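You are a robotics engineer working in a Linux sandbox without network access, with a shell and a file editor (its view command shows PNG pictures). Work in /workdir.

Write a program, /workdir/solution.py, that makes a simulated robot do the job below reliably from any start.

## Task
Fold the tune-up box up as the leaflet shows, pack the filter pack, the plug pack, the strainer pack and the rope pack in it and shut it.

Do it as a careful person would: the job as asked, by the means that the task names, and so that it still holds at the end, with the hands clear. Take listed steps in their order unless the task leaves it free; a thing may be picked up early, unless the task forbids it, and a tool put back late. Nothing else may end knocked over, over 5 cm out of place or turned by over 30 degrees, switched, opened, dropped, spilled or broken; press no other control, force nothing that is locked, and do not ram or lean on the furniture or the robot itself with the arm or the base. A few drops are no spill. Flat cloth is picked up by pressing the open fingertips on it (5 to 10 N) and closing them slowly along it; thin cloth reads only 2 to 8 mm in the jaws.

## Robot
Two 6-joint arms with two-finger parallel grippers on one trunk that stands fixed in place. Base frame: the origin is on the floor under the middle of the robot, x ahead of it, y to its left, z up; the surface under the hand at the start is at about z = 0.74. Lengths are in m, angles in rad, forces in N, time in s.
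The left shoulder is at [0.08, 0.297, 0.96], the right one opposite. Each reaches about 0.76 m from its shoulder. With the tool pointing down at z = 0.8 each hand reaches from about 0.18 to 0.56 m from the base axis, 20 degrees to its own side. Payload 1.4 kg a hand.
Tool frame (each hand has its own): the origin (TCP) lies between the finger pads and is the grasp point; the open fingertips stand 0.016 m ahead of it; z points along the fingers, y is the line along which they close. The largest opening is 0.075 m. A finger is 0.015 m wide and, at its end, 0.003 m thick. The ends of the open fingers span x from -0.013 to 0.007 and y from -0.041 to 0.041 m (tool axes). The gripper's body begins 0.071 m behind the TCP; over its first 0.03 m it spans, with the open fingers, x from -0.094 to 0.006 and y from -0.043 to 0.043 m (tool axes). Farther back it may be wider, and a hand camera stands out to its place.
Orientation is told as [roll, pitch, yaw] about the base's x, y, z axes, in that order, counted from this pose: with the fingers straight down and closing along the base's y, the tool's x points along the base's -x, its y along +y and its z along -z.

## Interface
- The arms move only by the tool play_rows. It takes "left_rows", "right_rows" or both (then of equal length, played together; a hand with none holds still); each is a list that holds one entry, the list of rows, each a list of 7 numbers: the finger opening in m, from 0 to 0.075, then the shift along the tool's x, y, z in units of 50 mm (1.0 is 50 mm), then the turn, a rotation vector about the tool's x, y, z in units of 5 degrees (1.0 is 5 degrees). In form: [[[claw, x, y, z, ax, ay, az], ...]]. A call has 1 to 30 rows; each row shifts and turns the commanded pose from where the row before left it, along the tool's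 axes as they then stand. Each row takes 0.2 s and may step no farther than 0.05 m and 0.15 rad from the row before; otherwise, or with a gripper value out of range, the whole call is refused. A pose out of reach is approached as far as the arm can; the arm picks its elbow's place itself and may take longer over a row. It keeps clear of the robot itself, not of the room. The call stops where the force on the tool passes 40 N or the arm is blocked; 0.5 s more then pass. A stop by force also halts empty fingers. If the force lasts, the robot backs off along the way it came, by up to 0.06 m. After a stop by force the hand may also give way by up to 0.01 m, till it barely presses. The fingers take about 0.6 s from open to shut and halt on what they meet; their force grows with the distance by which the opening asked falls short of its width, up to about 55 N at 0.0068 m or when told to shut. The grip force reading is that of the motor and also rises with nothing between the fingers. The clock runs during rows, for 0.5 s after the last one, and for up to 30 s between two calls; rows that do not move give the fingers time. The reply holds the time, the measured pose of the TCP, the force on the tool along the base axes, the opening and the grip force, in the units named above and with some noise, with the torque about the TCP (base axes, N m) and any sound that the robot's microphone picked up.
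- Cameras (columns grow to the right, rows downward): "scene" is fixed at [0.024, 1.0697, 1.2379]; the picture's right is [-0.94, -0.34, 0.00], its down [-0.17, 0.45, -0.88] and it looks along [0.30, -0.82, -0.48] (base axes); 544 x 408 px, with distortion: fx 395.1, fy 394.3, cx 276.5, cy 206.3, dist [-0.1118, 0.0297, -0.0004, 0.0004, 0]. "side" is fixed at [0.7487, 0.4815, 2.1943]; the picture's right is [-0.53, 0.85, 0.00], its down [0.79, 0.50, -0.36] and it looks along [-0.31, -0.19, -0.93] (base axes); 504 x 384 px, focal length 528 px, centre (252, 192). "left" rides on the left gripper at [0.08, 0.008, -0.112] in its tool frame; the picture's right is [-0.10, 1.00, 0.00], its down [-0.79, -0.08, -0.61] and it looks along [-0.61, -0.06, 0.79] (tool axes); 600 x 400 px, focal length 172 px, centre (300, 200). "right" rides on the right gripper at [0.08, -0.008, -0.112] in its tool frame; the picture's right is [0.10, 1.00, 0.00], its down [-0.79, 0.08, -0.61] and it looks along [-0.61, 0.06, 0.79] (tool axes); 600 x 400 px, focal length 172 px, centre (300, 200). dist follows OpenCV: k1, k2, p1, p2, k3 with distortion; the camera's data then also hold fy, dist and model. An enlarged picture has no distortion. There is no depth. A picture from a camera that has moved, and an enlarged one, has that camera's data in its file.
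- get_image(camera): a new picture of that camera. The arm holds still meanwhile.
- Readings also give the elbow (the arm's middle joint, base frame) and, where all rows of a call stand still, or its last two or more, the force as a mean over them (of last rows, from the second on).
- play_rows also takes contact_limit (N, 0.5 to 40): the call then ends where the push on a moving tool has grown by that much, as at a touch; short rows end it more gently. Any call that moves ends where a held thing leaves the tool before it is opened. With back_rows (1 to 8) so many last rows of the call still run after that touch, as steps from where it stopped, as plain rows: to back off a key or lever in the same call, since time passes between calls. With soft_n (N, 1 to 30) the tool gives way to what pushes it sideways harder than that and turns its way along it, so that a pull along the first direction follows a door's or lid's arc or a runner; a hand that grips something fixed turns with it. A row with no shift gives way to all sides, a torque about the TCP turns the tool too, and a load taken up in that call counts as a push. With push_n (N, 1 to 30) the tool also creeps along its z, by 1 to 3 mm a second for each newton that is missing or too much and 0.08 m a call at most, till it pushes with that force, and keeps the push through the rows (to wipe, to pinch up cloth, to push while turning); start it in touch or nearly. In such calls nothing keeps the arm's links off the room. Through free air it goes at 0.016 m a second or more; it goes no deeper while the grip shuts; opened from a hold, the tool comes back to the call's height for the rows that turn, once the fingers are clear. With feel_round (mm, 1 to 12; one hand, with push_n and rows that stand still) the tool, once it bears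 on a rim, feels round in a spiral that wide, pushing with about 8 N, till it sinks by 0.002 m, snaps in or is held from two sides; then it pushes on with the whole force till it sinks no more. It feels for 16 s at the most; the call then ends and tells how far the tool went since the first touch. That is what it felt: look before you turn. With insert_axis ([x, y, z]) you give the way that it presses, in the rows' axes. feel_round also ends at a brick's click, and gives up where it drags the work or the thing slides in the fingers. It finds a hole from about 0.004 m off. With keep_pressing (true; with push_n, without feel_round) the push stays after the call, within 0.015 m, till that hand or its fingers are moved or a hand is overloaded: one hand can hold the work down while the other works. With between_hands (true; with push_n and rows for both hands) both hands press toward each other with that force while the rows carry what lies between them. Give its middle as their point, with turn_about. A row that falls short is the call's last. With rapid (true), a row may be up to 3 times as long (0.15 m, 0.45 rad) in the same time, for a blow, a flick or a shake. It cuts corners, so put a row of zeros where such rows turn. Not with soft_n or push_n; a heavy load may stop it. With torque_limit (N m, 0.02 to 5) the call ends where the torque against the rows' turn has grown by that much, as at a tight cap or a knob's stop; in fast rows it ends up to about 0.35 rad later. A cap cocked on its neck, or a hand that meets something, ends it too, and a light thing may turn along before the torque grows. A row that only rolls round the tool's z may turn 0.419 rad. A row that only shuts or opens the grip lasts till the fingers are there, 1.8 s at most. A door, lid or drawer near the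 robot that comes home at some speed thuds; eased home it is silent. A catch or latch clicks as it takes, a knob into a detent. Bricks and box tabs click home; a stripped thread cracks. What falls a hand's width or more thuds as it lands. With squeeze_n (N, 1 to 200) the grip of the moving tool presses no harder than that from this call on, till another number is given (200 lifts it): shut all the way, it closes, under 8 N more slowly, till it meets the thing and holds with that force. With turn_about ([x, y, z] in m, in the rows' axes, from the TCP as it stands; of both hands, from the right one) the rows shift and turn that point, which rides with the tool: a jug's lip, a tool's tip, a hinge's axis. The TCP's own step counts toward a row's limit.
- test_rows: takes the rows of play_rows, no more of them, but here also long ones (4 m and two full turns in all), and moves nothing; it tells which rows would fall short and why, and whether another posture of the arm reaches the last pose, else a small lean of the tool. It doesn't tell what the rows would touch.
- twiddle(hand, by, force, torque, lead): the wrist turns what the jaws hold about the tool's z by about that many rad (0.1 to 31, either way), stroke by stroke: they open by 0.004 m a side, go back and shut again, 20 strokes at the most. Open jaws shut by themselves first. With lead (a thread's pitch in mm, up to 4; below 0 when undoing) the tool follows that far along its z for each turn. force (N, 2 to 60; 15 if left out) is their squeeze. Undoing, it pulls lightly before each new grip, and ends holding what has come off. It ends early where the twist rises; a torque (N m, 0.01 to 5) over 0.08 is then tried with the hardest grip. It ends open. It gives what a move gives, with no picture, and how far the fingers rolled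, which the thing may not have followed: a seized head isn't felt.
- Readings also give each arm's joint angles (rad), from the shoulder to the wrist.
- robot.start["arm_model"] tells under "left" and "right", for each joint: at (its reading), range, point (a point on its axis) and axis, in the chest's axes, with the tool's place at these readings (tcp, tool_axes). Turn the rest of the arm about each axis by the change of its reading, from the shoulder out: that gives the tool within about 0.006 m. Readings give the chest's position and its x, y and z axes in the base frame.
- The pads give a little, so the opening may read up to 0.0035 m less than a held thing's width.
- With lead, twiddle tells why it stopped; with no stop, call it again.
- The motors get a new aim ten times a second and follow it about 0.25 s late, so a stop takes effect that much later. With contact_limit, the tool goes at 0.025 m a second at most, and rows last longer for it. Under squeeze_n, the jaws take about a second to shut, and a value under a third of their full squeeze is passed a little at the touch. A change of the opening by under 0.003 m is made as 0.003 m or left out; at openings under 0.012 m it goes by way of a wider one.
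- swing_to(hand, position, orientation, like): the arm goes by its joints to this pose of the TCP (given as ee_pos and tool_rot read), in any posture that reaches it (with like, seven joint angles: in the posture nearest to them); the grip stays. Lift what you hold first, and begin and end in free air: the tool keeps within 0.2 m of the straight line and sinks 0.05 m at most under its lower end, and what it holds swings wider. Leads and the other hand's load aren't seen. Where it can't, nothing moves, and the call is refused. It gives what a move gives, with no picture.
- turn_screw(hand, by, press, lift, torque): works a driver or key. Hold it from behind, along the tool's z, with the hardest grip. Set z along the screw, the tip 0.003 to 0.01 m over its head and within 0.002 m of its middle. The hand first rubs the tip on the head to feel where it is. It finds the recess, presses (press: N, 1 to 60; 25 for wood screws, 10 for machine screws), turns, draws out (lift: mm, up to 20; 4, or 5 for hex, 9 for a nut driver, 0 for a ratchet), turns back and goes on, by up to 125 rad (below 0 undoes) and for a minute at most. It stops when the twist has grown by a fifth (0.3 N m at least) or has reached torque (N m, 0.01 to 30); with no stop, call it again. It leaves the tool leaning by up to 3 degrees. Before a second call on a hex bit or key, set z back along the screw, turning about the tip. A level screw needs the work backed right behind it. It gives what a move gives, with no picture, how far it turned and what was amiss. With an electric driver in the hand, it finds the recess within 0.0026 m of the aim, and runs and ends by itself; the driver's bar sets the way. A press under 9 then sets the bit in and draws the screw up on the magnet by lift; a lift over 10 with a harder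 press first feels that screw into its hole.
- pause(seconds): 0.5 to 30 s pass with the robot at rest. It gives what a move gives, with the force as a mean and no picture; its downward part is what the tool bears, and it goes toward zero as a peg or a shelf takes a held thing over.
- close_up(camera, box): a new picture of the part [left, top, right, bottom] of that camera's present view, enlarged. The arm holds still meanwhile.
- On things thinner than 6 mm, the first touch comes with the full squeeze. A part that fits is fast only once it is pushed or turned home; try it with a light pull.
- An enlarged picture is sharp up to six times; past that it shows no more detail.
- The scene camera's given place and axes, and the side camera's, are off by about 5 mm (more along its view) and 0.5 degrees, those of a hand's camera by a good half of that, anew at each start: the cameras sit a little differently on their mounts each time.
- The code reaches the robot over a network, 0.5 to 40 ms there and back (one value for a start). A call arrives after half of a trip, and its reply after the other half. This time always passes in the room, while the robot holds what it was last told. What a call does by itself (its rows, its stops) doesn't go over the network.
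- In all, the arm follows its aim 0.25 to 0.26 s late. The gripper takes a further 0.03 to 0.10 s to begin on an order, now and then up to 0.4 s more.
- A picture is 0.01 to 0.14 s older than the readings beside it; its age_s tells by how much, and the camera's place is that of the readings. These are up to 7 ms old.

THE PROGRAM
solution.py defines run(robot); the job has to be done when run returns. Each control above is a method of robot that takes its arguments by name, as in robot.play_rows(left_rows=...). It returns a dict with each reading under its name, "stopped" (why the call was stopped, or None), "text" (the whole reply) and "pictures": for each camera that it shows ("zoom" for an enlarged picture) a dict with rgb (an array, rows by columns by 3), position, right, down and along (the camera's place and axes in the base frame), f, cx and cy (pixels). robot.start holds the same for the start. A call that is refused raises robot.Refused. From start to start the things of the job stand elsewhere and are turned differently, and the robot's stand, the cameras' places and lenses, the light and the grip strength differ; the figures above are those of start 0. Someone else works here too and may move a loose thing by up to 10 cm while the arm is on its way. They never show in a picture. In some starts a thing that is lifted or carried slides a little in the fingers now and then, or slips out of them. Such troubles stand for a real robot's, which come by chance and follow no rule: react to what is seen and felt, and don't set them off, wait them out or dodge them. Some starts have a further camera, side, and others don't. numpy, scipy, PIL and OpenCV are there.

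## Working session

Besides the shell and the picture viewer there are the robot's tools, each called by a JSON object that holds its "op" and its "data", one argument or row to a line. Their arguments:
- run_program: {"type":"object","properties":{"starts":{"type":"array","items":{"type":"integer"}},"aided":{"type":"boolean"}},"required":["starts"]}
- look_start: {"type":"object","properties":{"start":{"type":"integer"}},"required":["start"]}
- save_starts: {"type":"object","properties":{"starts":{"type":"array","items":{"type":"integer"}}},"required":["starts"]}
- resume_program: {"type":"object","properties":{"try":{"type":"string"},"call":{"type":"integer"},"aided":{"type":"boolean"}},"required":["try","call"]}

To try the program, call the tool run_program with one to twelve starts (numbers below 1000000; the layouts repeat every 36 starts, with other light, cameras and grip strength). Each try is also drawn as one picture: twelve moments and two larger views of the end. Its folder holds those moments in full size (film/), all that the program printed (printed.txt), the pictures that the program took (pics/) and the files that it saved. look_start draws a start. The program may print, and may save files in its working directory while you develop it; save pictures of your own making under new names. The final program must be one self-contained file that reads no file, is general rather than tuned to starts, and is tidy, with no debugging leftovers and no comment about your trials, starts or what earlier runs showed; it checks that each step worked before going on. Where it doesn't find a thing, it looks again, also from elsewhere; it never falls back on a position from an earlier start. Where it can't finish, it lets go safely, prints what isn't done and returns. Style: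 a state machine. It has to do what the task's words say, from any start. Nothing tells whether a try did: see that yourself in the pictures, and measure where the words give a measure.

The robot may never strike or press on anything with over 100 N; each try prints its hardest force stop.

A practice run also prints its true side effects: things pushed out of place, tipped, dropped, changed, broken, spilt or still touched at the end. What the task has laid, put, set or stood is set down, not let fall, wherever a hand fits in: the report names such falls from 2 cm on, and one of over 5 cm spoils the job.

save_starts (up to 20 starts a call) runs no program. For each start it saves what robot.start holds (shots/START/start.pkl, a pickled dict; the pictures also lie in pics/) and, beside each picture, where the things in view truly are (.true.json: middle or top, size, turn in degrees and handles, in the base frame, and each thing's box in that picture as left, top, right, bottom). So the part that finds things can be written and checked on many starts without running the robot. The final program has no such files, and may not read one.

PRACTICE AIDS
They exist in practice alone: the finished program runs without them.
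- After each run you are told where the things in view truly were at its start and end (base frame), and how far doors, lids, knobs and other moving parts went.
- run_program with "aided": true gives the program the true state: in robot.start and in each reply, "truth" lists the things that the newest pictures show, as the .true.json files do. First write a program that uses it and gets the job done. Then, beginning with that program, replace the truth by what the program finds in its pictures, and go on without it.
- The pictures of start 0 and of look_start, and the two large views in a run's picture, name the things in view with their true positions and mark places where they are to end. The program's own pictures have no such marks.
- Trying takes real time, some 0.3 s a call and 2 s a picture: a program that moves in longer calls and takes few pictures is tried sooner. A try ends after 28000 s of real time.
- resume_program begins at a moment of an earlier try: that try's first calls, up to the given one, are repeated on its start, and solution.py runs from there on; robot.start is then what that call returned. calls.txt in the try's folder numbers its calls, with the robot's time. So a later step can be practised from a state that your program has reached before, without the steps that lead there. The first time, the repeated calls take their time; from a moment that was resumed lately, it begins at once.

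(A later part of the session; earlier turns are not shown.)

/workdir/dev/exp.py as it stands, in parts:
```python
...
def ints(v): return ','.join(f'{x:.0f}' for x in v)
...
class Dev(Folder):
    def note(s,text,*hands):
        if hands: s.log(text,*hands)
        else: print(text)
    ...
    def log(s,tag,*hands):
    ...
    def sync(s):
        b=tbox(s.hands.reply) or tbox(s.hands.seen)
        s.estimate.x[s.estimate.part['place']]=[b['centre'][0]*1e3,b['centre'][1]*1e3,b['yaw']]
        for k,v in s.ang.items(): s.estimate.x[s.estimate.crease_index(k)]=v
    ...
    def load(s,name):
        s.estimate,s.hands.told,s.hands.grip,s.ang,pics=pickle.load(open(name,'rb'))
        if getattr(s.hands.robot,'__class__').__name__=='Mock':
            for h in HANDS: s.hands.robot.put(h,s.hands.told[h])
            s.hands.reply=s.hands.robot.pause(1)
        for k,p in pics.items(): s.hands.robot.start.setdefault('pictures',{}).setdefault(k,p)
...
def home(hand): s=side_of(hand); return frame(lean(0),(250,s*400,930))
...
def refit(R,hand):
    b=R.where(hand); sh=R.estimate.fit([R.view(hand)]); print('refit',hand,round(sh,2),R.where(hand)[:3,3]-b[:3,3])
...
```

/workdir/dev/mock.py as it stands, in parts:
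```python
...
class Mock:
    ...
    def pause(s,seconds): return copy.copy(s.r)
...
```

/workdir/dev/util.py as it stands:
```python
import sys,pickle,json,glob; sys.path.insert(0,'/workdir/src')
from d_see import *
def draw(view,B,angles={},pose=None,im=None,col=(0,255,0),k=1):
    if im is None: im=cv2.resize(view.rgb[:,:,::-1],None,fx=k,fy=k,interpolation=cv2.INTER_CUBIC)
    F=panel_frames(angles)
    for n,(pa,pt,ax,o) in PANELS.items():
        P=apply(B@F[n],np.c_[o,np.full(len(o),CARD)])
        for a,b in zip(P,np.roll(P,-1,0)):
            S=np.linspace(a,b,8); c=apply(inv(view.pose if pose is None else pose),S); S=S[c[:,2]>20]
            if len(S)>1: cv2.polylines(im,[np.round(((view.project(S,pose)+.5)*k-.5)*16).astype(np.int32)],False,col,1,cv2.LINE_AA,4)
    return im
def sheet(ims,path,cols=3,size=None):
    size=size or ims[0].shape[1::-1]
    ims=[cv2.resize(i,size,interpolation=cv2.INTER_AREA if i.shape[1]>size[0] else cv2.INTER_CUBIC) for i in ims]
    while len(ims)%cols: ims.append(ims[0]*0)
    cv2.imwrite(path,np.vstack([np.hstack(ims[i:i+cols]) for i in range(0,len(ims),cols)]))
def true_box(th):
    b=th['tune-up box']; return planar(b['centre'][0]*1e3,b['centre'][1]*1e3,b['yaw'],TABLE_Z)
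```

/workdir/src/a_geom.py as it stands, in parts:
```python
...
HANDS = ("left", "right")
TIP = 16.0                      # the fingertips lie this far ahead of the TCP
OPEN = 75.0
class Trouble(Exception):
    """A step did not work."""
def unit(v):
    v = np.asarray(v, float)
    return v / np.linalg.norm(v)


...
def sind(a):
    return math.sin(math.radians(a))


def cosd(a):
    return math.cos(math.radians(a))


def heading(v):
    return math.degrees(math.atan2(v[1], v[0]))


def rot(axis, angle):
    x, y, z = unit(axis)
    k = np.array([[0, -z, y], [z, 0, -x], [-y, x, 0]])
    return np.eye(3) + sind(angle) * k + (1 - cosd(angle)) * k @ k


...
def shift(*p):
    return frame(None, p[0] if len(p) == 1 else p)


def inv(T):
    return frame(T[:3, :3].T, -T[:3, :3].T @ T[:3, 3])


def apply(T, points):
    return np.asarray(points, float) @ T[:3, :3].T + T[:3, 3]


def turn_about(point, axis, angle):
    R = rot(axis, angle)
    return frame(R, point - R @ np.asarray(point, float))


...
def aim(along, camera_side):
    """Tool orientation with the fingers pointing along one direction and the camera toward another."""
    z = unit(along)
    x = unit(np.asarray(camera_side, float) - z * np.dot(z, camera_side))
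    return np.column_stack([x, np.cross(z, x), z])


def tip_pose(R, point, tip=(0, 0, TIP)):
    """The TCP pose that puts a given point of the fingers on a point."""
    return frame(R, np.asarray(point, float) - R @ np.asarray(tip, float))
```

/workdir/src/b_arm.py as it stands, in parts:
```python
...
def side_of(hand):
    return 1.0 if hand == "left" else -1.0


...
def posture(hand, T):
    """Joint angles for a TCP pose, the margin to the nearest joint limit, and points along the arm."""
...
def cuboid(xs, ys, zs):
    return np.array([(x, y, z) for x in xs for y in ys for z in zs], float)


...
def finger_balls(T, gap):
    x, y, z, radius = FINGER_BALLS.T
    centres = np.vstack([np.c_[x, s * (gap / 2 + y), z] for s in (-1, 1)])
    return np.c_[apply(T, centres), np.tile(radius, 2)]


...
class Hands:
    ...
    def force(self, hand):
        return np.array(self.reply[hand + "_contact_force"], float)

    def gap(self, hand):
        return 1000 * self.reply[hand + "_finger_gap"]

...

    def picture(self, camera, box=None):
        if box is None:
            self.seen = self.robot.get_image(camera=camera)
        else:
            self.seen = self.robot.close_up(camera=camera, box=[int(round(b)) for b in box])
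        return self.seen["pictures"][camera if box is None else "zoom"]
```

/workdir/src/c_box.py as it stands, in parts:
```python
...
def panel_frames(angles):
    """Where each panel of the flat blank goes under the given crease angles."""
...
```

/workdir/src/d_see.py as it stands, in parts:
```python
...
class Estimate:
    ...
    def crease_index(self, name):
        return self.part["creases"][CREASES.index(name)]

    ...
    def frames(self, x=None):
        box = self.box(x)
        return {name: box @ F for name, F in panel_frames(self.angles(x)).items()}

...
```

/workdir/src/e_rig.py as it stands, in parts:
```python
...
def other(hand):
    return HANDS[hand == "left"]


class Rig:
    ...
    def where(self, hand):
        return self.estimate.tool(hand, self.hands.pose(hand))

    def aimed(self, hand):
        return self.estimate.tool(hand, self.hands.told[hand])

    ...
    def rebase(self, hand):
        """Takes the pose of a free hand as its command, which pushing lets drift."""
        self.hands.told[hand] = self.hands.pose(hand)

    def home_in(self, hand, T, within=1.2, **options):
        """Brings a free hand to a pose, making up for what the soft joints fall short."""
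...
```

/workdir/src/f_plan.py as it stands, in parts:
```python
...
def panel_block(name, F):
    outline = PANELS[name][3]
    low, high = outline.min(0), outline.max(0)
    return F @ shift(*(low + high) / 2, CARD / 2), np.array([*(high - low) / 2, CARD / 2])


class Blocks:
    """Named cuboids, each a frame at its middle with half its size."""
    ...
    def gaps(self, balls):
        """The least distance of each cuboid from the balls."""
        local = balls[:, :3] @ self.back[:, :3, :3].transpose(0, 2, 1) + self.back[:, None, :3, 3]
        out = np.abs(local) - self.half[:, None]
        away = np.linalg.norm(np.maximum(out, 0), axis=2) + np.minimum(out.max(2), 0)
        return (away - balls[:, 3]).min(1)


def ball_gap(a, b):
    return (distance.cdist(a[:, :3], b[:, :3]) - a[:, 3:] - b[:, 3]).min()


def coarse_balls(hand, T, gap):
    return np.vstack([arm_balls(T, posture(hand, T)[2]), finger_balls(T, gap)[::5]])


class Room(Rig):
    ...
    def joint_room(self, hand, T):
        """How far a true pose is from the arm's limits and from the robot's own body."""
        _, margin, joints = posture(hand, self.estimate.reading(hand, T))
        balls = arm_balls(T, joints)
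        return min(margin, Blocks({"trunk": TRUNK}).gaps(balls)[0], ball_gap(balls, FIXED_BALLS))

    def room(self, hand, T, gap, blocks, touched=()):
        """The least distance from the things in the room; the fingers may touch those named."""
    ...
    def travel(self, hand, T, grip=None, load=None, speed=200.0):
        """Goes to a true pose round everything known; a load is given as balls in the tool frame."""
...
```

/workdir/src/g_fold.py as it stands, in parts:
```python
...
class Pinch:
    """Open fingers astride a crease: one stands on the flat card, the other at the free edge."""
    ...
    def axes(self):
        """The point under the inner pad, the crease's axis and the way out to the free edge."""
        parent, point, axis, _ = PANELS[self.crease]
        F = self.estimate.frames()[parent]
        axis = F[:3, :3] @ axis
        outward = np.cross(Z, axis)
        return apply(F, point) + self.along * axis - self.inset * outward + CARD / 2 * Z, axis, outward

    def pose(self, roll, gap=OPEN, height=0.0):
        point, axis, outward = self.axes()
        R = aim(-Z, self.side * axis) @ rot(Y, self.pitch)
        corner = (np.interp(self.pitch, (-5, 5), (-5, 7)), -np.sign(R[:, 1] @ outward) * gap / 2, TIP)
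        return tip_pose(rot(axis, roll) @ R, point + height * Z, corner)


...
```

```bash
cd /workdir; cat > solution.py <<'EOF'
import sys; sys.path.insert(0,'/workdir/dev')
from exp import *
def lift(R,p,SQ,PUSH,top,BIAS):
    E=R.estimate; H=R.hands; h=p.hand; print('==',p.crease,h,p.along,p.side,p.pitch,SQ,PUSH,BIAS)
    def tilt(): T=R.where(h); return math.degrees(math.asin(T[2,1]*np.sign(T[:3,1]@o)))
    def rolled(by,bias=0,**k):
        T=R.where(h); s=-np.sign(T[:3,1]@o); piv=apply(T,(1,s*H.gap(h)/2,TIP))
        R.go(h,turn_about(piv,a,by)@R.aimed(h)@shift(0,s*bias,0),push_n=PUSH,**k)
    R.travel(h,p.pose(-3,height=35),grip=75); refit(R,h); P,a,o=p.axes()
    for cycle in range(5):
        if cycle==0:
            R.home_in(h,p.pose(-3,height=5)); R.go(h,settle=7,push_n=PUSH)
            for i in range(7):
                lever=-1000*np.dot(H.reply[h+'_wrist_torque'],a)/H.force(h)[2]
                if lever>-28: break
                rolled(.8,settle=1)
            R.log(f'level {i} lever {lever:.0f} tilt {tilt():.1f}',h)
        else:
            R.sync(); R.rebase(h); g=min(75,p.inset+p.edge*cosd(R.ang[p.crease])+6); R.home_in(h,p.pose(1,g,height=5),grip=g); R.go(h,settle=7,push_n=PUSH)
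        R.go(h,grip=H.gap(h)-18,settle=3,squeeze_n=SQ,push_n=PUSH); R.log('shut',h)
        while tilt()<top-5 and H.reply[h+'_grip_force']>2:
            rolled(12,12*BIAS,turn=30,grip=max(H.gap(h)-16,12)); R.log(f'roll {tilt():.0f}',h)
        R.go(h,shift(0,0,20)@R.aimed(h),grip=H.gap(h),squeeze_n=200); R.go(h,shift(0,0,10)@R.aimed(h),grip=75); R.rebase(h); R.go(h,p.pose(5,height=20)); R.log('up',h)
        if R.ang[p.crease]>48: break
    # closing folds
    for ro,hold in ((0,0),(15,0),(30,0),(30,20),(45,0),(45,20)):
        R.sync(); R.rebase(h); R.home_in(h,p.pose(0,75,height=4),grip=75)
        gs=np.linspace(75,p.inset*cosd(ro)+2,6)[1:]
        R.go(h,*[p.pose(ro*k/4,g,-6) for k,g in enumerate(gs)],grip=list(gs),speed=25,turn=20,settle=2); R.log(f'closed {tilt():.0f}',h)
        if hold: H.reply=robot_.pause(seconds=hold); R.log('held',h)
        R.go(h,p.pose(ro,gs[-1],6),speed=30); R.go(h,p.pose(ro/2,75,6),p.pose(0,75,6),grip=[75,75],speed=40,settle=2); R.log('open',h)
    H.reply=robot_.pause(seconds=30); R.log('later',h)
def run(robot):
  global robot_; robot_=robot
  try: go(robot)
  except Trouble as e: print(e)
def go(robot):
    R=Dev(robot); R.load('/workdir/dev/s21a.pkl'); E=R.estimate; B=E.box(); H=R.hands
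    R.go('right',shift(0,0,80)@R.aimed('right')); R.travel('right',home('right'))
    R.go('left',shift(0,0,40)@R.aimed('left'),grip=75)
    lift(R,Pinch(E,'left','flap',45.2,0,-1,0),17,24,38,.7)
EOF
sed -i 's/b=tbox(s.hands.reply) or tbox(s.hands.seen)/b=tbox(s.hands.reply) or tbox(getattr(s.hands,"seen",{}))\n        if not b: return/' dev/exp.py; python3 dev/mock.py 2>&1 | cut -c1-150 | tail -3
```

```text
    if R.ang[p.crease]>48: break
       ~~~~~^^^^^^^^^^
KeyError: 'flap'
```

{"op": "resume_program", "data": {
  "try": "015_start21",
  "call": 54,
  "aided": true
}}

```text
start 21: the program ran to its end; ended at 174 s after 68 calls; force stops 0; side effects: none; picture: runs/029_start21/film.png
truly, at the start (base frame, m): tune-up box middle [0.462, 0.039, 0.741], turned -1.0 degrees; filter pack middle [0.372, -0.276, 0.753], turned 173.0 degrees; tune-up box inside top [0.462, 0.041, 0.743], turned -1.0 degrees; plug pack middle [0.489, -0.223, 0.752], turned 16.0 degrees; strainer pack middle [0.621, -0.353, 0.754], turned 8.0 degrees; rope pack middle [0.631, -0.236, 0.752], turned -141.0 degrees; tune-up box left side middle [0.339, 0.042, 0.741], turned to 0.0 degrees (shut 90.0, open 0.0); tune-up box left front ear middle [0.337, -0.071, 0.741], turned to -0.0 degrees (shut 90.0, open 0.0); tune-up box left back ear middle [0.341, 0.154, 0.741], turned to 0.0 degrees (shut 90.0, open 0.0); tune-up box front wall middle [0.46, -0.074, 0.741], turned to -0.0 degrees (shut 90.0, open 0.0); tune-up box back wall middle [0.464, 0.153, 0.741], turned to -0.0 degrees (shut 90.0, open 0.0); tune-up box wall top middle [0.459, -0.104, 0.741], turned to -0.0 degrees (shut 90.0, open 0.0); tune-up box left lid wing middle [0.354, 0.266, 0.741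], turned to 0.0 degrees (shut 90.0, open 0.0); tune-up box inner wall middle [0.459, -0.133, 0.741], turned to -0.0 degrees (shut 90.0, open 0.0); tune-up box lid middle [0.466, 0.261, 0.741], turned to 0.0 degrees (shut 90.0, open 0.0); tune-up box right side middle [0.585, 0.037, 0.741], turned to 0.0 degrees (shut 90.0, open 0.0)
truly, at the end (base frame, m): tune-up box middle [0.432, -0.137, 0.742], turned -4.0 degrees; filter pack middle [0.36, -0.359, 0.753], turned 176.0 degrees; tune-up box inside top [0.432, -0.136, 0.743], turned -4.0 degrees; plug pack middle [0.481, -0.354, 0.752], turned -4.0 degrees; strainer pack middle [0.621, -0.353, 0.754], turned 8.0 degrees; rope pack middle [0.631, -0.236, 0.752], turned -141.0 degrees; tune-up box lid flap middle [0.453, 0.178, 0.759], turned to 54.0 degrees (shut 90.0, open 0.0); tune-up box lid middle [0.447, 0.083, 0.741], turned to 0.0 degrees (shut 90.0, open 0.0); tune-up box right lid wing middle [0.559, 0.079, 0.742], turned to 0.1 degrees (shut 90.0, open 0.0); tune-up box left lid wing middle [0.335, 0.094, 0.742], turned to 0.1 degrees (shut 90.0, open 0.0); tune-up box back wall middle [0.44, -0.024, 0.742], turned to -0.0 degrees (shut 90.0, open 0.0); tune-up box left front ear middle [0.302, -0.241, 0.742], turned to 0.0 degrees (shut 90.0, open 0.0); tune-up box right back ear middle [0.562, -0.033, 0.742], turned to 0.0 degrees (shut 90.0, open 0.0); tune-up box left back ear middle [0.317, -0.017, 0.742], turned to 0.0 degrees (shut 90.0, open 0.0); tune-up box inner wall middle [0.42, -0.309, 0.742], turned to 0.0 degrees (shut 90.0, open 0.0); tune-up box wall top middle [0.422, -0.28, 0.741], turned to 0.0 degrees (shut 90.0, open 0.0)
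truly, parts that move: tune-up box left side turns from 90 (shut) to 0 (open) degrees: 0 at the start, 0 to 0 on the way, 0 at the end; tune-up box left front ear turns from 90 (shut) to 0 (open) degrees: -0 at the start, -0 to -0 on the way, 0 at the end; tune-up box left back ear turns from 90 (shut) to 0 (open) degrees: 0 at the start, 0 to 0 on the way, 0 at the end; tune-up box front wall turns from 90 (shut) to 0 (open) degrees: -0 at the start, -0 to -0 on the way, 0 at the end; tune-up box back wall turns from 90 (shut) to 0 (open) degrees: -0 at the start, -0.1 to -0 on the way, -0 at the end; tune-up box wall top turns from 90 (shut) to 0 (open) degrees: -0 at the start, -0 to -0 on the way, 0 at the end; tune-up box left lid wing turns from 90 (shut) to 0 (open) degrees: 0 at the start, 0 to 0.1 on the way, 0.1 at the end; tune-up box inner wall turns from 90 (shut) to 0 (open) degrees: -0 at the start, -0 to -0 on the way, 0 at the end
== flap left 0 -1 0 17 24 0.7
refit left 0.94 [ 1.8 -1.   1. ]
level 0 lever -25 tilt -2.3  box=460,39,-1 | l -0,315,-1 F=1,-1,25 g=74.5/0N
shut  box=460,41,-1 | l -1,316,-2 F=2,3,24 g=63.7/14N
roll 11 T=20 box=460,41,-1 | l -1,313,5 F=0,2,25 g=62.3/14N
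roll 28 T=36 box=460,41,-1 | l -1,314,12 F=-1,3,18 g=47.9/6N
roll 42 T=46 box=457,37,-2 | l -1,310,15 F=1,3,15 g=40.6/15N
up T=19 box=456,3,-2 | l 2,302,14 F=-0,0,-2 g=74.9/0N
shut T=19 box=456,3,-2 | l -0,310,-0 F=2,2,24 g=68.3/14N
roll 15 T=42 box=456,3,-2 | l -1,310,7 F=3,1,24 g=56.0/9N
roll 30 T=57 box=455,0,-2 | l -1,308,12 F=0,1,17 g=45.8/1N
up T=26 box=455,-21,-1 | l 0,312,25 F=4,0,-1 g=74.9/0N
shut T=26 box=455,-21,-1 | l -2,309,-1 F=3,2,24 g=64.4/15N
roll 14 T=51 box=455,-21,-1 | l -3,306,7 F=2,1,24 g=55.6/9N
roll 29 T=72 box=455,-22,-1 | l -2,303,12 F=2,-1,20 g=46.9/5N
roll 43 T=77 box=455,-30,-1 | l -2,300,15 F=3,-2,16 g=34.3/12N
up T=39 box=451,-53,-1 | l 3,303,16 F=3,-1,-1 g=74.9/0N
shut T=54 box=451,-53,-1 | l -2,302,-1 F=-1,1,24 g=49.7/1N
up T=39 box=451,-53,-1 | l 0,315,26 F=-1,0,-2 g=74.9/0N
shut T=54 box=451,-53,-1 | l -1,302,-1 F=0,-0,25 g=50.4/2N
up T=39 box=451,-53,-1 | l -1,315,27 F=1,1,-2 g=74.9/0N
closed 2 T=68 box=451,-57,-1 | l -1,299,3 F=1,5,11 g=27.6/0N
open T=39 box=449,-70,-2 | l -0,315,8 F=1,-0,-0 g=74.5/0N
closed 17 T=72 box=446,-81,-2 | l -0,299,7 F=0,3,8 g=26.2/1N
open T=39 box=443,-93,-3 | l -0,315,9 F=2,-0,-0 g=74.9/0N
   !! stopped in row 12 (left hand): the held thing left the tool; the commanded pose is now the measured one
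closed 33 T=90 box=437,-102,-4 | l -2,298,15 F=-1,1,1 g=22.4/3N
open T=46 box=436,-115,-4 | l -0,313,5 F=3,1,-2 g=74.5/0N
closed 33 T=93 box=434,-124,-4 | l -2,296,10 F=-2,3,6 g=22.0/2N
held T=93 box=434,-124,-4 | l -2,296,10 F=-0,2,5 g=22.0/2N
open T=54 box=432,-137,-4 | l -1,315,9 F=-1,0,0 g=74.9/0N
a pose is out of the arm's reach
```

```bash
cd /workdir; tail -3 runs/029_start21/calls.txt; cat > solution.py <<'EOF'
import sys; sys.path.insert(0,'/workdir/dev')
from exp import *
def run(robot):
  global robot_; robot_=robot
  try: go(robot)
  except Trouble as e: print(e)
def go(robot):
    R=Dev(robot); R.load('/workdir/dev/s21a.pkl'); E=R.estimate; H=R.hands
    for h in HANDS: R.rebase(h)
    E.x[E.part['place']]=(432,-137,-4); E.x[E.crease_index('flap')]=54; B=E.box()
    R.go('left',shift(0,0,70)@R.aimed('left'),grip=75)
    Rh=aim(rot(X,25)@-Z,X)
    R.travel('right',B@tip_pose(Rh,(0,175,30)),grip=30); R.go('right',B@tip_pose(Rh,(0,175,8)),settle=1); R.go('right',settle=6,push_n=15,keep_pressing=True); R.log('hold','right')
    h='left'; Rp=aim(rot(X,-15)@-Z,-Y)
    def at(th,r=36):
        d=np.array([0,cosd(th),sind(th)]); n=np.array([0,sind(th),-cosd(th)])
        return B@tip_pose(Rp,np.array([0,302.3,1.5])+r*d+1.5*n,(7,0,TIP))
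    Rp=aim(rot(X,-15)@-Z,X)
    R.travel(h,shift(0,0,50)@at(40,50),grip=0); R.go(h,shift(0,15,0)@at(40),settle=1)
    for top,hold in ((120,0),(140,0),(140,30),(140,90),(160,0),(185,0),(185,30)):
        R.go(h,*[at(t) for t in np.linspace(50,top,8)],speed=40,settle=2); R.log(f'top {top}',h)
        for k in range(hold//30): H.reply=robot.pause(seconds=30); R.log('held',h)
        R.go(h,*[at(t) for t in np.linspace(top,40,8)],speed=40,settle=2); R.log('back',h)
    H.reply=robot.pause(seconds=30); R.log('later',h)
    H.reply=robot.pause(seconds=30); R.log('later',h)
EOF
python3 dev/mock.py 2>&1 | cut -c1-150 | tail -3
```

```text
120 170.7 s play_rows
121 173.0 s play_rows
122 174.2 s play_rows
a pose is out of the arm's reach
calls 1
```

```bash
cd /workdir; sed -i 's/Rh=aim(rot(X,25)@-Z,X)/Rh=aim(rot(X,25)@-Z,-X)/; s/Rp=aim(rot(X,-15)@-Z,X)/Rp=aim(rot(X,-15)@-Z,-X)/; s/1.5\*n,(7,0,TIP))/3*n,(1,0,TIP))/' solution.py; python3 dev/mock.py 2>&1 | cut -c1-150 | tail -3
```

```text
later  | l 0,332,22 F=0,0,0 g=3.0/0N
later  | l 0,332,22 F=0,0,0 g=3.0/0N
calls 20
```

{"op": "resume_program", "data": {
  "try": "029_start21",
  "call": 122,
  "aided": true
}}

```text
start 21: the program ran to its end; ended at 451 s after 27 calls; force stops 0; side effects: kit box lid is still touched; picture: runs/030_start21/film.png
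truly, at the start (base frame, m): tune-up box middle [0.462, 0.039, 0.741], turned -1.0 degrees; filter pack middle [0.372, -0.276, 0.753], turned 173.0 degrees; tune-up box inside top [0.462, 0.041, 0.743], turned -1.0 degrees; plug pack middle [0.489, -0.223, 0.752], turned 16.0 degrees; strainer pack middle [0.621, -0.353, 0.754], turned 8.0 degrees; rope pack middle [0.631, -0.236, 0.752], turned -141.0 degrees; tune-up box left side middle [0.339, 0.042, 0.741], turned to 0.0 degrees (shut 90.0, open 0.0); tune-up box left front ear middle [0.337, -0.071, 0.741], turned to -0.0 degrees (shut 90.0, open 0.0); tune-up box left back ear middle [0.341, 0.154, 0.741], turned to 0.0 degrees (shut 90.0, open 0.0); tune-up box front wall middle [0.46, -0.074, 0.741], turned to -0.0 degrees (shut 90.0, open 0.0); tune-up box back wall middle [0.464, 0.153, 0.741], turned to -0.0 degrees (shut 90.0, open 0.0); tune-up box wall top middle [0.459, -0.104, 0.741], turned to -0.0 degrees (shut 90.0, open 0.0); tune-up box left lid wing middle [0.354, 0.266, 0.741], turned to 0.0 degrees (shut 90.0, open 0.0); tune-up box inner wall middle [0.459, -0.133, 0.741], turned to -0.0 degrees (shut 90.0, open 0.0); tune-up box lid middle [0.466, 0.261, 0.741], turned to 0.0 degrees (shut 90.0, open 0.0); tune-up box right side middle [0.585, 0.037, 0.741], turned to 0.0 degrees (shut 90.0, open 0.0)
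truly, at the end (base frame, m): tune-up box middle [0.433, -0.131, 0.742], turned -4.0 degrees; filter pack middle [0.36, -0.359, 0.753], turned 176.0 degrees; tune-up box inside top [0.433, -0.129, 0.743], turned -4.0 degrees; plug pack middle [0.481, -0.354, 0.752], turned -4.0 degrees; strainer pack middle [0.621, -0.353, 0.754], turned 8.0 degrees; rope pack middle [0.631, -0.236, 0.752], turned -141.0 degrees; tune-up box lid flap middle [0.454, 0.165, 0.763], turned to 103.7 degrees (shut 90.0, open 0.0); tune-up box lid middle [0.449, 0.09, 0.741], turned to 0.0 degrees (shut 90.0, open 0.0); tune-up box back wall middle [0.441, -0.018, 0.741], turned to -0.0 degrees (shut 90.0, open 0.0); tune-up box right lid wing middle [0.561, 0.085, 0.742], turned to 0.1 degrees (shut 90.0, open 0.0); tune-up box right back ear middle [0.564, -0.028, 0.742], turned to 0.0 degrees (shut 90.0, open 0.0); tune-up box left lid wing middle [0.337, 0.101, 0.742], turned to 0.1 degrees (shut 90.0, open 0.0); tune-up box left back ear middle [0.318, -0.01, 0.742], turned to 0.0 degrees (shut 90.0, open 0.0); tune-up box right side middle [0.556, -0.14, 0.741], turned to 0.0 degrees (shut 90.0, open 0.0); tune-up box left side middle [0.31, -0.122, 0.742], turned to -0.0 degrees (shut 90.0, open 0.0); tune-up box front wall middle [0.425, -0.244, 0.742], turned to -0.0 degrees (shut 90.0, open 0.0)
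truly, parts that move: tune-up box left side turns from 90 (shut) to 0 (open) degrees: 0 at the start, 0 to 0 on the way, -0 at the end; tune-up box left front ear turns from 90 (shut) to 0 (open) degrees: -0 at the start, -0 to -0 on the way, 0 at the end; tune-up box left back ear turns from 90 (shut) to 0 (open) degrees: 0 at the start, 0 to 0 on the way, 0 at the end; tune-up box front wall turns from 90 (shut) to 0 (open) degrees: -0 at the start, -0 to -0 on the way, -0 at the end; tune-up box back wall turns from 90 (shut) to 0 (open) degrees: -0 at the start, -0.1 to -0 on the way, -0 at the end; tune-up box wall top turns from 90 (shut) to 0 (open) degrees: -0 at the start, -0 to -0 on the way, 0 at the end; tune-up box left lid wing turns from 90 (shut) to 0 (open) degrees: 0 at the start, 0 to 0.1 on the way, 0.1 at the end; tune-up box inner wall turns from 90 (shut) to 0 (open) degrees: -0 at the start, -0 to -0 on the way, 0 at the end
hold T=54 box=433,-132,-4 | r -2,182,5 F=-2,-6,14 g=29.7/0N
top 120 T=110 box=433,-132,-4 | l 0,297,34 F=-1,3,2 g=0.0/40N
back T=61 box=433,-132,-4 | l -0,333,24 F=-1,1,-0 g=0.0/40N
top 140 T=134 box=433,-132,-4 | l 0,284,28 F=-2,4,2 g=0.0/40N
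back T=69 box=433,-132,-4 | l -0,332,24 F=0,-1,1 g=0.0/40N
top 140 T=135 box=433,-132,-4 | l 0,283,28 F=1,2,2 g=0.0/40N
held T=136 box=433,-132,-4 | l 0,283,28 F=-0,3,1 g=0.0/40N
back T=81 box=433,-132,-4 | l -0,332,24 F=-2,-1,0 g=0.0/40N
top 140 T=136 box=433,-132,-4 | l -1,282,29 F=-0,2,3 g=0.0/39N
held T=137 box=433,-132,-4 | l -1,282,28 F=-0,2,2 g=0.0/40N
held T=138 box=433,-132,-4 | l -1,282,28 F=-0,2,1 g=0.0/41N
held T=138 box=433,-132,-4 | l -1,282,28 F=-0,2,1 g=0.0/40N
back T=82 box=433,-132,-4 | l -0,331,25 F=-2,0,1 g=0.0/40N
top 160 T=154 box=433,-132,-4 | l -1,275,19 F=-0,3,3 g=0.0/40N
back T=87 box=433,-132,-4 | l -1,332,24 F=-1,1,1 g=0.0/40N
top 185 T=172 box=433,-132,-4 | l -2,271,7 F=1,3,9 g=0.0/40N
back T=95 box=433,-132,-4 | l -0,332,24 F=1,0,1 g=0.0/40N
top 185 T=172 box=433,-132,-4 | l -2,269,8 F=0,3,8 g=0.0/40N
held T=172 box=433,-132,-4 | l -2,269,8 F=0,3,8 g=0.0/40N
back T=104 box=433,-131,-4 | l -0,332,25 F=1,-1,0 g=0.0/40N
later T=104 box=433,-131,-4 | l -1,332,25 F=-1,1,1 g=0.0/40N
later T=104 box=433,-131,-4 | l -1,332,24 F=0,0,-1 g=0.0/40N
```

```bash
cd /workdir; cat > src/g_fold.py <<'EOF'
from f_plan import *


# ---------------------------------------------------------------- folding

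TIP_POINT = np.array([1.0, 0.0, TIP])
TIP_CORNERS = cuboid((-6, 6), (-3, 3), (0,))
EVERYTHING = ("table", *PANELS)


def leaning(tilt, toward, camera):
    """Tool orientation that leans from the vertical toward one heading, with the camera toward another."""
    return rot(rot(Z, toward) @ Y, tilt) @ aim(-Z, rot(Z, camera) @ X)


def leanings(tilts):
    return [(tilt, leaning(tilt, toward, camera)) for tilt in tilts for camera in range(0, 360, 45)
            for toward in (range(0, 360, 45) if tilt else (0,))]


def outward_of(crease):
    """The way from a crease to its panel's free edge, in the flat blank."""
    return np.cross(Z, PANELS[crease][2])


def width_of(crease):
    _, point, _, outline = PANELS[crease]
    return 58.3 if crease == "ridge" else ((outline - point[:2]) @ outward_of(crease)[:2]).max()


def spot_on(crease, along, out):
    """A point of the flat blank's underside, so far along a crease and out from it."""
    _, point, axis, _ = PANELS[crease]
    return (point + along * np.abs(axis) + out * outward_of(crease)) * (1, 1, 0)


class Pinch:
    """Open fingers astride a crease: one stands on the flat card, the other at the free edge."""

    def __init__(self, estimate, hand, crease, along, side, pitch):
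        self.estimate, self.hand, self.crease = estimate, hand, crease
        self.along, self.side, self.pitch = along, side, pitch

    def axes(self):
        """The point under the inner pad, the crease's axis and the way out to the free edge."""
        parent, _, axis, _ = PANELS[self.crease]
        F = self.estimate.frames()[parent]
        inset = OPEN - 4.5 - width_of(self.crease) * cosd(min(40.0, 0.8 * self.estimate.angles()[self.crease]))
        point = apply(F, spot_on(self.crease, self.along, -inset) + CARD * Z)
        return point, F[:3, :3] @ axis, F[:3, :3] @ outward_of(self.crease)

    def inner_tip(self, R, gap):
        return np.interp(self.pitch, (-5, 5), (-5, 7)), -np.sign(R[:, 1] @ self.axes()[2]) * gap / 2, TIP

    def pose(self, roll, gap=OPEN, height=0.0):
        point, axis, _ = self.axes()
        R = aim(-Z, self.side * axis) @ rot(Y, self.pitch)
        return tip_pose(rot(axis, roll) @ R, point + height * Z, self.inner_tip(R, gap))


class Folder(Room):
    # -- choosing postures

    def ease(self, hand, poses, gap, touched, blocks, enough=15.0):
        """How comfortably a hand passes through poses; below zero it can't."""
        least = enough
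        for T, around in zip(poses, blocks if isinstance(blocks, list) else itertools.repeat(blocks)):
            if posture(hand, T)[1] < -3:
                return -99.0
            least = min(least, self.joint_room(hand, T) - 5, self.room(hand, T, gap, around, touched))
            if least < 0:
                return -99.0
        return least

    def best(self, rated, what):
        score, choice = max(rated, key=lambda option: option[0], default=(-99.0, None))
        self.note(f"best {what}: {score:.1f}")
        if score < -50:
            raise Trouble("no room to " + what)
        return choice

    def holds(self, hand, panel, near, blocks):
        """Ways to hold a flat panel down, each as (ease, cost, pose)."""
        F = self.estimate.frames()[panel]
        outline = PANELS[panel][3]
        ways = []
        for spot in itertools.product(*np.linspace(outline.min(0) + 30, outline.max(0) - 30, 4).T):
            cost = 0.03 * np.linalg.norm(np.subtract(spot, near[:2]))
            for tilt, R in leanings((0, 15, 30)):
                if R[1, 2] * side_of(hand) < 0.01:
                    T = tip_pose(R, apply(F, (*spot, CARD)), TIP_POINT)
                    ways.append((self.ease(hand, [T] * len(blocks), 0, (panel,), blocks), cost + 0.15 * tilt, T))
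        return [way for way in ways if way[0] >= 0]

    def plan_together(self, works, panel, near, blocks, what):
        """Picks one of the works (ease, cost, hand, poses, openings, details) and a hold for the other hand."""
        rated = []
        for hand in HANDS:
            own = sorted((w for w in works if w[2] == hand and w[0] >= 0), key=lambda w: w[1] - w[0])[:40]
            holds = self.holds(other(hand), panel, near, blocks) if own else []
            holder = [coarse_balls(other(hand), T, 0) for _, _, T in holds]
            for work in own:
                swept = np.vstack([coarse_balls(hand, T, gap) for T, gap in zip(work[3], work[4])])
                for (ease, cost, T), balls in zip(holds, holder):
                    least = min(work[0], ease, ball_gap(swept, balls) - 12)
                    if least >= 0:
                        rated.append((least - cost - work[1], (hand, T, work[5])))
        return self.best(rated, what)

    # -- holding the blank down

    def hold_down(self, hand, T, force=14):
        self.travel(hand, shift(0, 0, 45) @ T, grip=0)
        self.home_in(hand, shift(0, 0, 5) @ T, within=3)
        self.go(hand, settle=6, push_n=force)
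        self.note("hold", hand)

    def lift_off(self, hand, height=60.0, **options):
        self.go(hand, shift(0, 0, height) @ self.aimed(hand), speed=100, **options)
        self.rebase(hand)

    # -- prising a panel off the table

    def plan_pinch(self, creases, hands):
        blocks, rated = self.blocks(), []
        for crease, hand, side, pitch in itertools.product(creases, hands, (-1, 1), (-20, -10, 0, 10, 20)):
            middle, span = (237, 25) if "wing" in crease else (0, 20 if crease == "ridge" else 50)
            for along in (middle - span, middle, middle + span):
                p = Pinch(self.estimate, hand, crease, along, side, pitch)
                poses = [p.pose(-3, height=35), p.pose(-3, height=-8), p.pose(28, 60, -8), p.pose(28, 30, 25)]
                rated.append((self.ease(hand, poses, OPEN, EVERYTHING, blocks, 25) - 0.25 * abs(pitch), p))
        return self.best(rated, "pinch the " + " or ".join(creases))

    def _roll(self, p, by, push, bias=0.0, **options):
        """Rolls the hand about its inner fingertip, which keeps pressing."""
        hand, T = p.hand, self.where(p.hand)
        tip = p.inner_tip(T[:3, :3], self.hands.gap(hand))
        pose = turn_about(apply(T, tip), p.axes()[1], by) @ self.aimed(hand) @ shift(0, np.sign(tip[1]) * bias, 0)
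        self.go(hand, pose, push_n=push, turn=30, **options)

    def prise(self, p, push=24):
        """One stroke: squeezes the free edge and rolls it up. Returns whether the fingers caught the edge."""
        hand = p.hand
        flat = self.estimate.angles()[p.crease] < 7
        roll = -3.0 if flat else 0.0
        self.travel(hand, p.pose(roll, height=35), grip=OPEN)
        self.look(hand)
        self.home_in(hand, p.pose(roll, height=5))
        self.go(hand, settle=7, push_n=push)
        for _ in range(6 if flat else 0):
            torque = np.dot(self.hands.reply[hand + "_wrist_torque"], p.axes()[1])
            if 1000 * torque < 28 * self.hands.force(hand)[2]:
                break
            self._roll(p, 0.8, push, settle=1)
        self.go(hand, grip=50, settle=3, squeeze_n=16, push_n=push)
        self.note("shut", hand)
        caught = self.hands.gap(hand) > 53 or not flat
        gap = OPEN
        for _ in range(3 if caught else 0):
            closed, gap = gap - self.hands.gap(hand), self.hands.gap(hand)
            self._roll(p, 7.5, push, bias=7 + closed / 2, grip=max(gap - 16, 20))
            self.note("roll", hand)
        if caught:
            self.hands.pause(6)
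        T = self.aimed(hand)
        self.go(hand, shift(*(25 * Z + 12 * p.axes()[2])) @ T, grip=self.hands.gap(hand), squeeze_n=200)
        self.rebase(hand)
        self.go(hand, p.pose(5, height=35), grip=[OPEN])
        self.disturbed(p.crease)
        return caught

    # -- pushing a panel over

    def touching(self, R, angles, panel, spot):
        """The pose in which the closed fingers touch a panel's outer face at a spot, or else its free edge."""
        F = self.estimate.box() @ panel_frames({**self.estimate.angles(), **angles})[panel]
        normal = -F[:3, 2]
        T = tip_pose(R, apply(F, spot) - normal * (TIP_CORNERS @ R.T @ normal).min(), TIP_POINT)
        away = normal if normal[2] > 0 else unit(normal * (1, 1, 0))
        slab = Blocks({panel: panel_block(panel, F)})
        balls = finger_balls(T, 0)
        for step in np.arange(0, 60, 0.75):
            if slab.gaps(balls + np.r_[step * away, 0])[0] > -0.5:
                break
        return shift(step * away) @ T

    def sweep_pose(self, crease, along, R, angle):
        width = width_of(crease)
        out = 0.72 * width
        if "ear" not in crease and angle < 70:
            out = np.interp(angle, (45, 70), (max(width - 9 / sind(angle), 1 / sind(angle)), out))
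        return self.touching(R, {crease: angle}, crease, spot_on(crease, along, out))

    def plan_sweep(self, crease, places, first, last, held):
        angles = np.linspace(first, last, 5)
        blocks = [self.blocks({crease: a}) for a in angles]
        works = []
        for along, (tilt, R) in itertools.product(places, leanings((0, 15, 30))):
            ends = [tip_pose(R, apply(self.estimate.box() @ panel_frames({**self.estimate.angles(), crease: a})[crease],
                                      spot_on(crease, along, 40))) for a in (first, last)]
            hands = [h for h in HANDS if min(posture(h, T)[1] for T in ends) > 0]
            poses = [self.sweep_pose(crease, along, R, a) for a in angles] if hands else []
            for hand in hands:
                ease = self.ease(hand, poses, 0, (crease, "table", held), blocks)
                works.append((ease, 0.1 * tilt, hand, poses, [0] * len(poses), (along, R)))
        return self.plan_together(works, held, spot_on(crease, np.mean(places), 0), blocks[::2], "fold the " + crease)
EOF
python3 - <<'EOF'
p='/workdir/src/b_arm.py'; s=open(p).read()
s=s.replace("    def picture(self, camera","    def pause(self, seconds):\n        self.reply = self.robot.pause(seconds=seconds)\n\n    def picture(self, camera")
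open(p,'w').write(s)
EOF
cat > /tmp/t.py <<'EOF'
import sys,pickle,time; sys.path.insert(0,'/workdir/dev')
from exp import *
from mock import Mock
def desc(R):
    up=-R[:,2]; return f"tilt {math.degrees(math.acos(up[2])):.0f}>{heading(up):.0f} cam {heading(R[:,0]):.0f}"
R=Dev(Mock()); E=R.estimate
for st in [(390,-60,0),(390,0,0)]:
    E.x[E.part['place']]=st; E.x[E.part['creases']]=0; print(st)
    for c,pl,last,held in [('near wing',(210,237,265),150,'lid'),('far wing',(210,237,265),150,'lid'),('flap',(-45,0,45),172,'lid'),('near side',(-50,0,50),155,'floor'),('far side',(-50,0,50),155,'floor'),('near front ear',(-125,),135,'floor'),('far front ear',(125,),135,'floor'),('near back ear',(-125,),135,'floor'),('far back ear',(125,),135,'floor')]:
        t=time.time()
        try:
            h,T,(al,Rr)=R.plan_sweep(c,pl,15 if 'ear' not in c[-3:] else 0,last,held); print('  ',h,al,desc(Rr),'| hold',ints(apply(inv(E.box())@T,TIP_POINT)),desc(T[:3,:3]),f'{time.time()-t:.1f}s')
        except Trouble as e: print(e)
        E.x[E.crease_index(c)]=85
EOF
sed -i 's/"ear" not in crease and angle/not crease.endswith("ear") and angle/' src/g_fold.py; python3 /tmp/t.py
```

```text
(390, -60, 0)
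best fold the near wing: -2.0
   right 237 tilt 15>-135 cam -89 | hold 21,238,3 tilt 0>-180 cam -135 11.7s
best fold the far wing: -1.1
   left 265 tilt 0>-180 cam -90 | hold -21,170,3 tilt 0>-180 cam -45 4.9s
best fold the flap: -2.5
   left 45 tilt 0>-180 cam -90 | hold -62,170,3 tilt 0>-180 cam -90 5.8s
best fold the near side: -2.3
   left 50 tilt 0>-180 cam 90 | hold 66,-57,3 tilt 0>-180 cam 90 13.1s
best fold the far side: -2.1
   right -50 tilt 15>-135 cam 179 | hold 22,57,3 tilt 0>-180 cam -135 11.7s
best fold the near front ear: -2.3
   right -125 tilt 0>-180 cam 135 | hold -22,57,3 tilt 0>-180 cam 180 10.5s
best fold the far front ear: -2.3
   right 125 tilt 0>-180 cam 180 | hold 22,57,3 tilt 0>-180 cam -135 5.7s
best fold the near back ear: -2.3
   left -125 tilt 0>-180 cam -135 | hold -22,-57,3 tilt 0>-180 cam 180 10.0s
best fold the far back ear: -2.3
   left 125 tilt 0>-180 cam -135 | hold 22,-57,3 tilt 0>-180 cam 180 8.6s
(390, 0, 0)
best fold the near wing: -3.7
   right 210 tilt 30>-90 cam -90 | hold 21,273,3 tilt 0>-180 cam -90 9.8s
best fold the far wing: -2.8
   left 265 tilt 0>-180 cam 135 | hold 21,170,3 tilt 15>-135 cam 135 4.2s
best fold the flap: -2.5
   left 45 tilt 0>-180 cam -90 | hold -63,238,3 tilt 15>-135 cam 135 5.2s
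best fold the near side: -2.9
   left 50 tilt 30>90 cam 90 | hold -22,-57,3 tilt 0>-180 cam 180 14.9s
best fold the far side: -2.1
   left 50 tilt 15>135 cam -179 | hold 22,-57,3 tilt 0>-180 cam 135 12.6s
best fold the near front ear: -2.3
   right -125 tilt 0>-180 cam 135 | hold -22,57,3 tilt 0>-180 cam 180 9.6s
best fold the far front ear: -2.3
   right 125 tilt 0>-180 cam 180 | hold 22,57,3 tilt 0>-180 cam -135 9.1s
best fold the near back ear: -2.3
   left -125 tilt 0>-180 cam -135 | hold -22,-57,3 tilt 0>-180 cam 180 9.1s
best fold the far back ear: -2.3
   left 125 tilt 0>-180 cam -135 | hold 22,-57,3 tilt 0>-180 cam 180 8.9s
```

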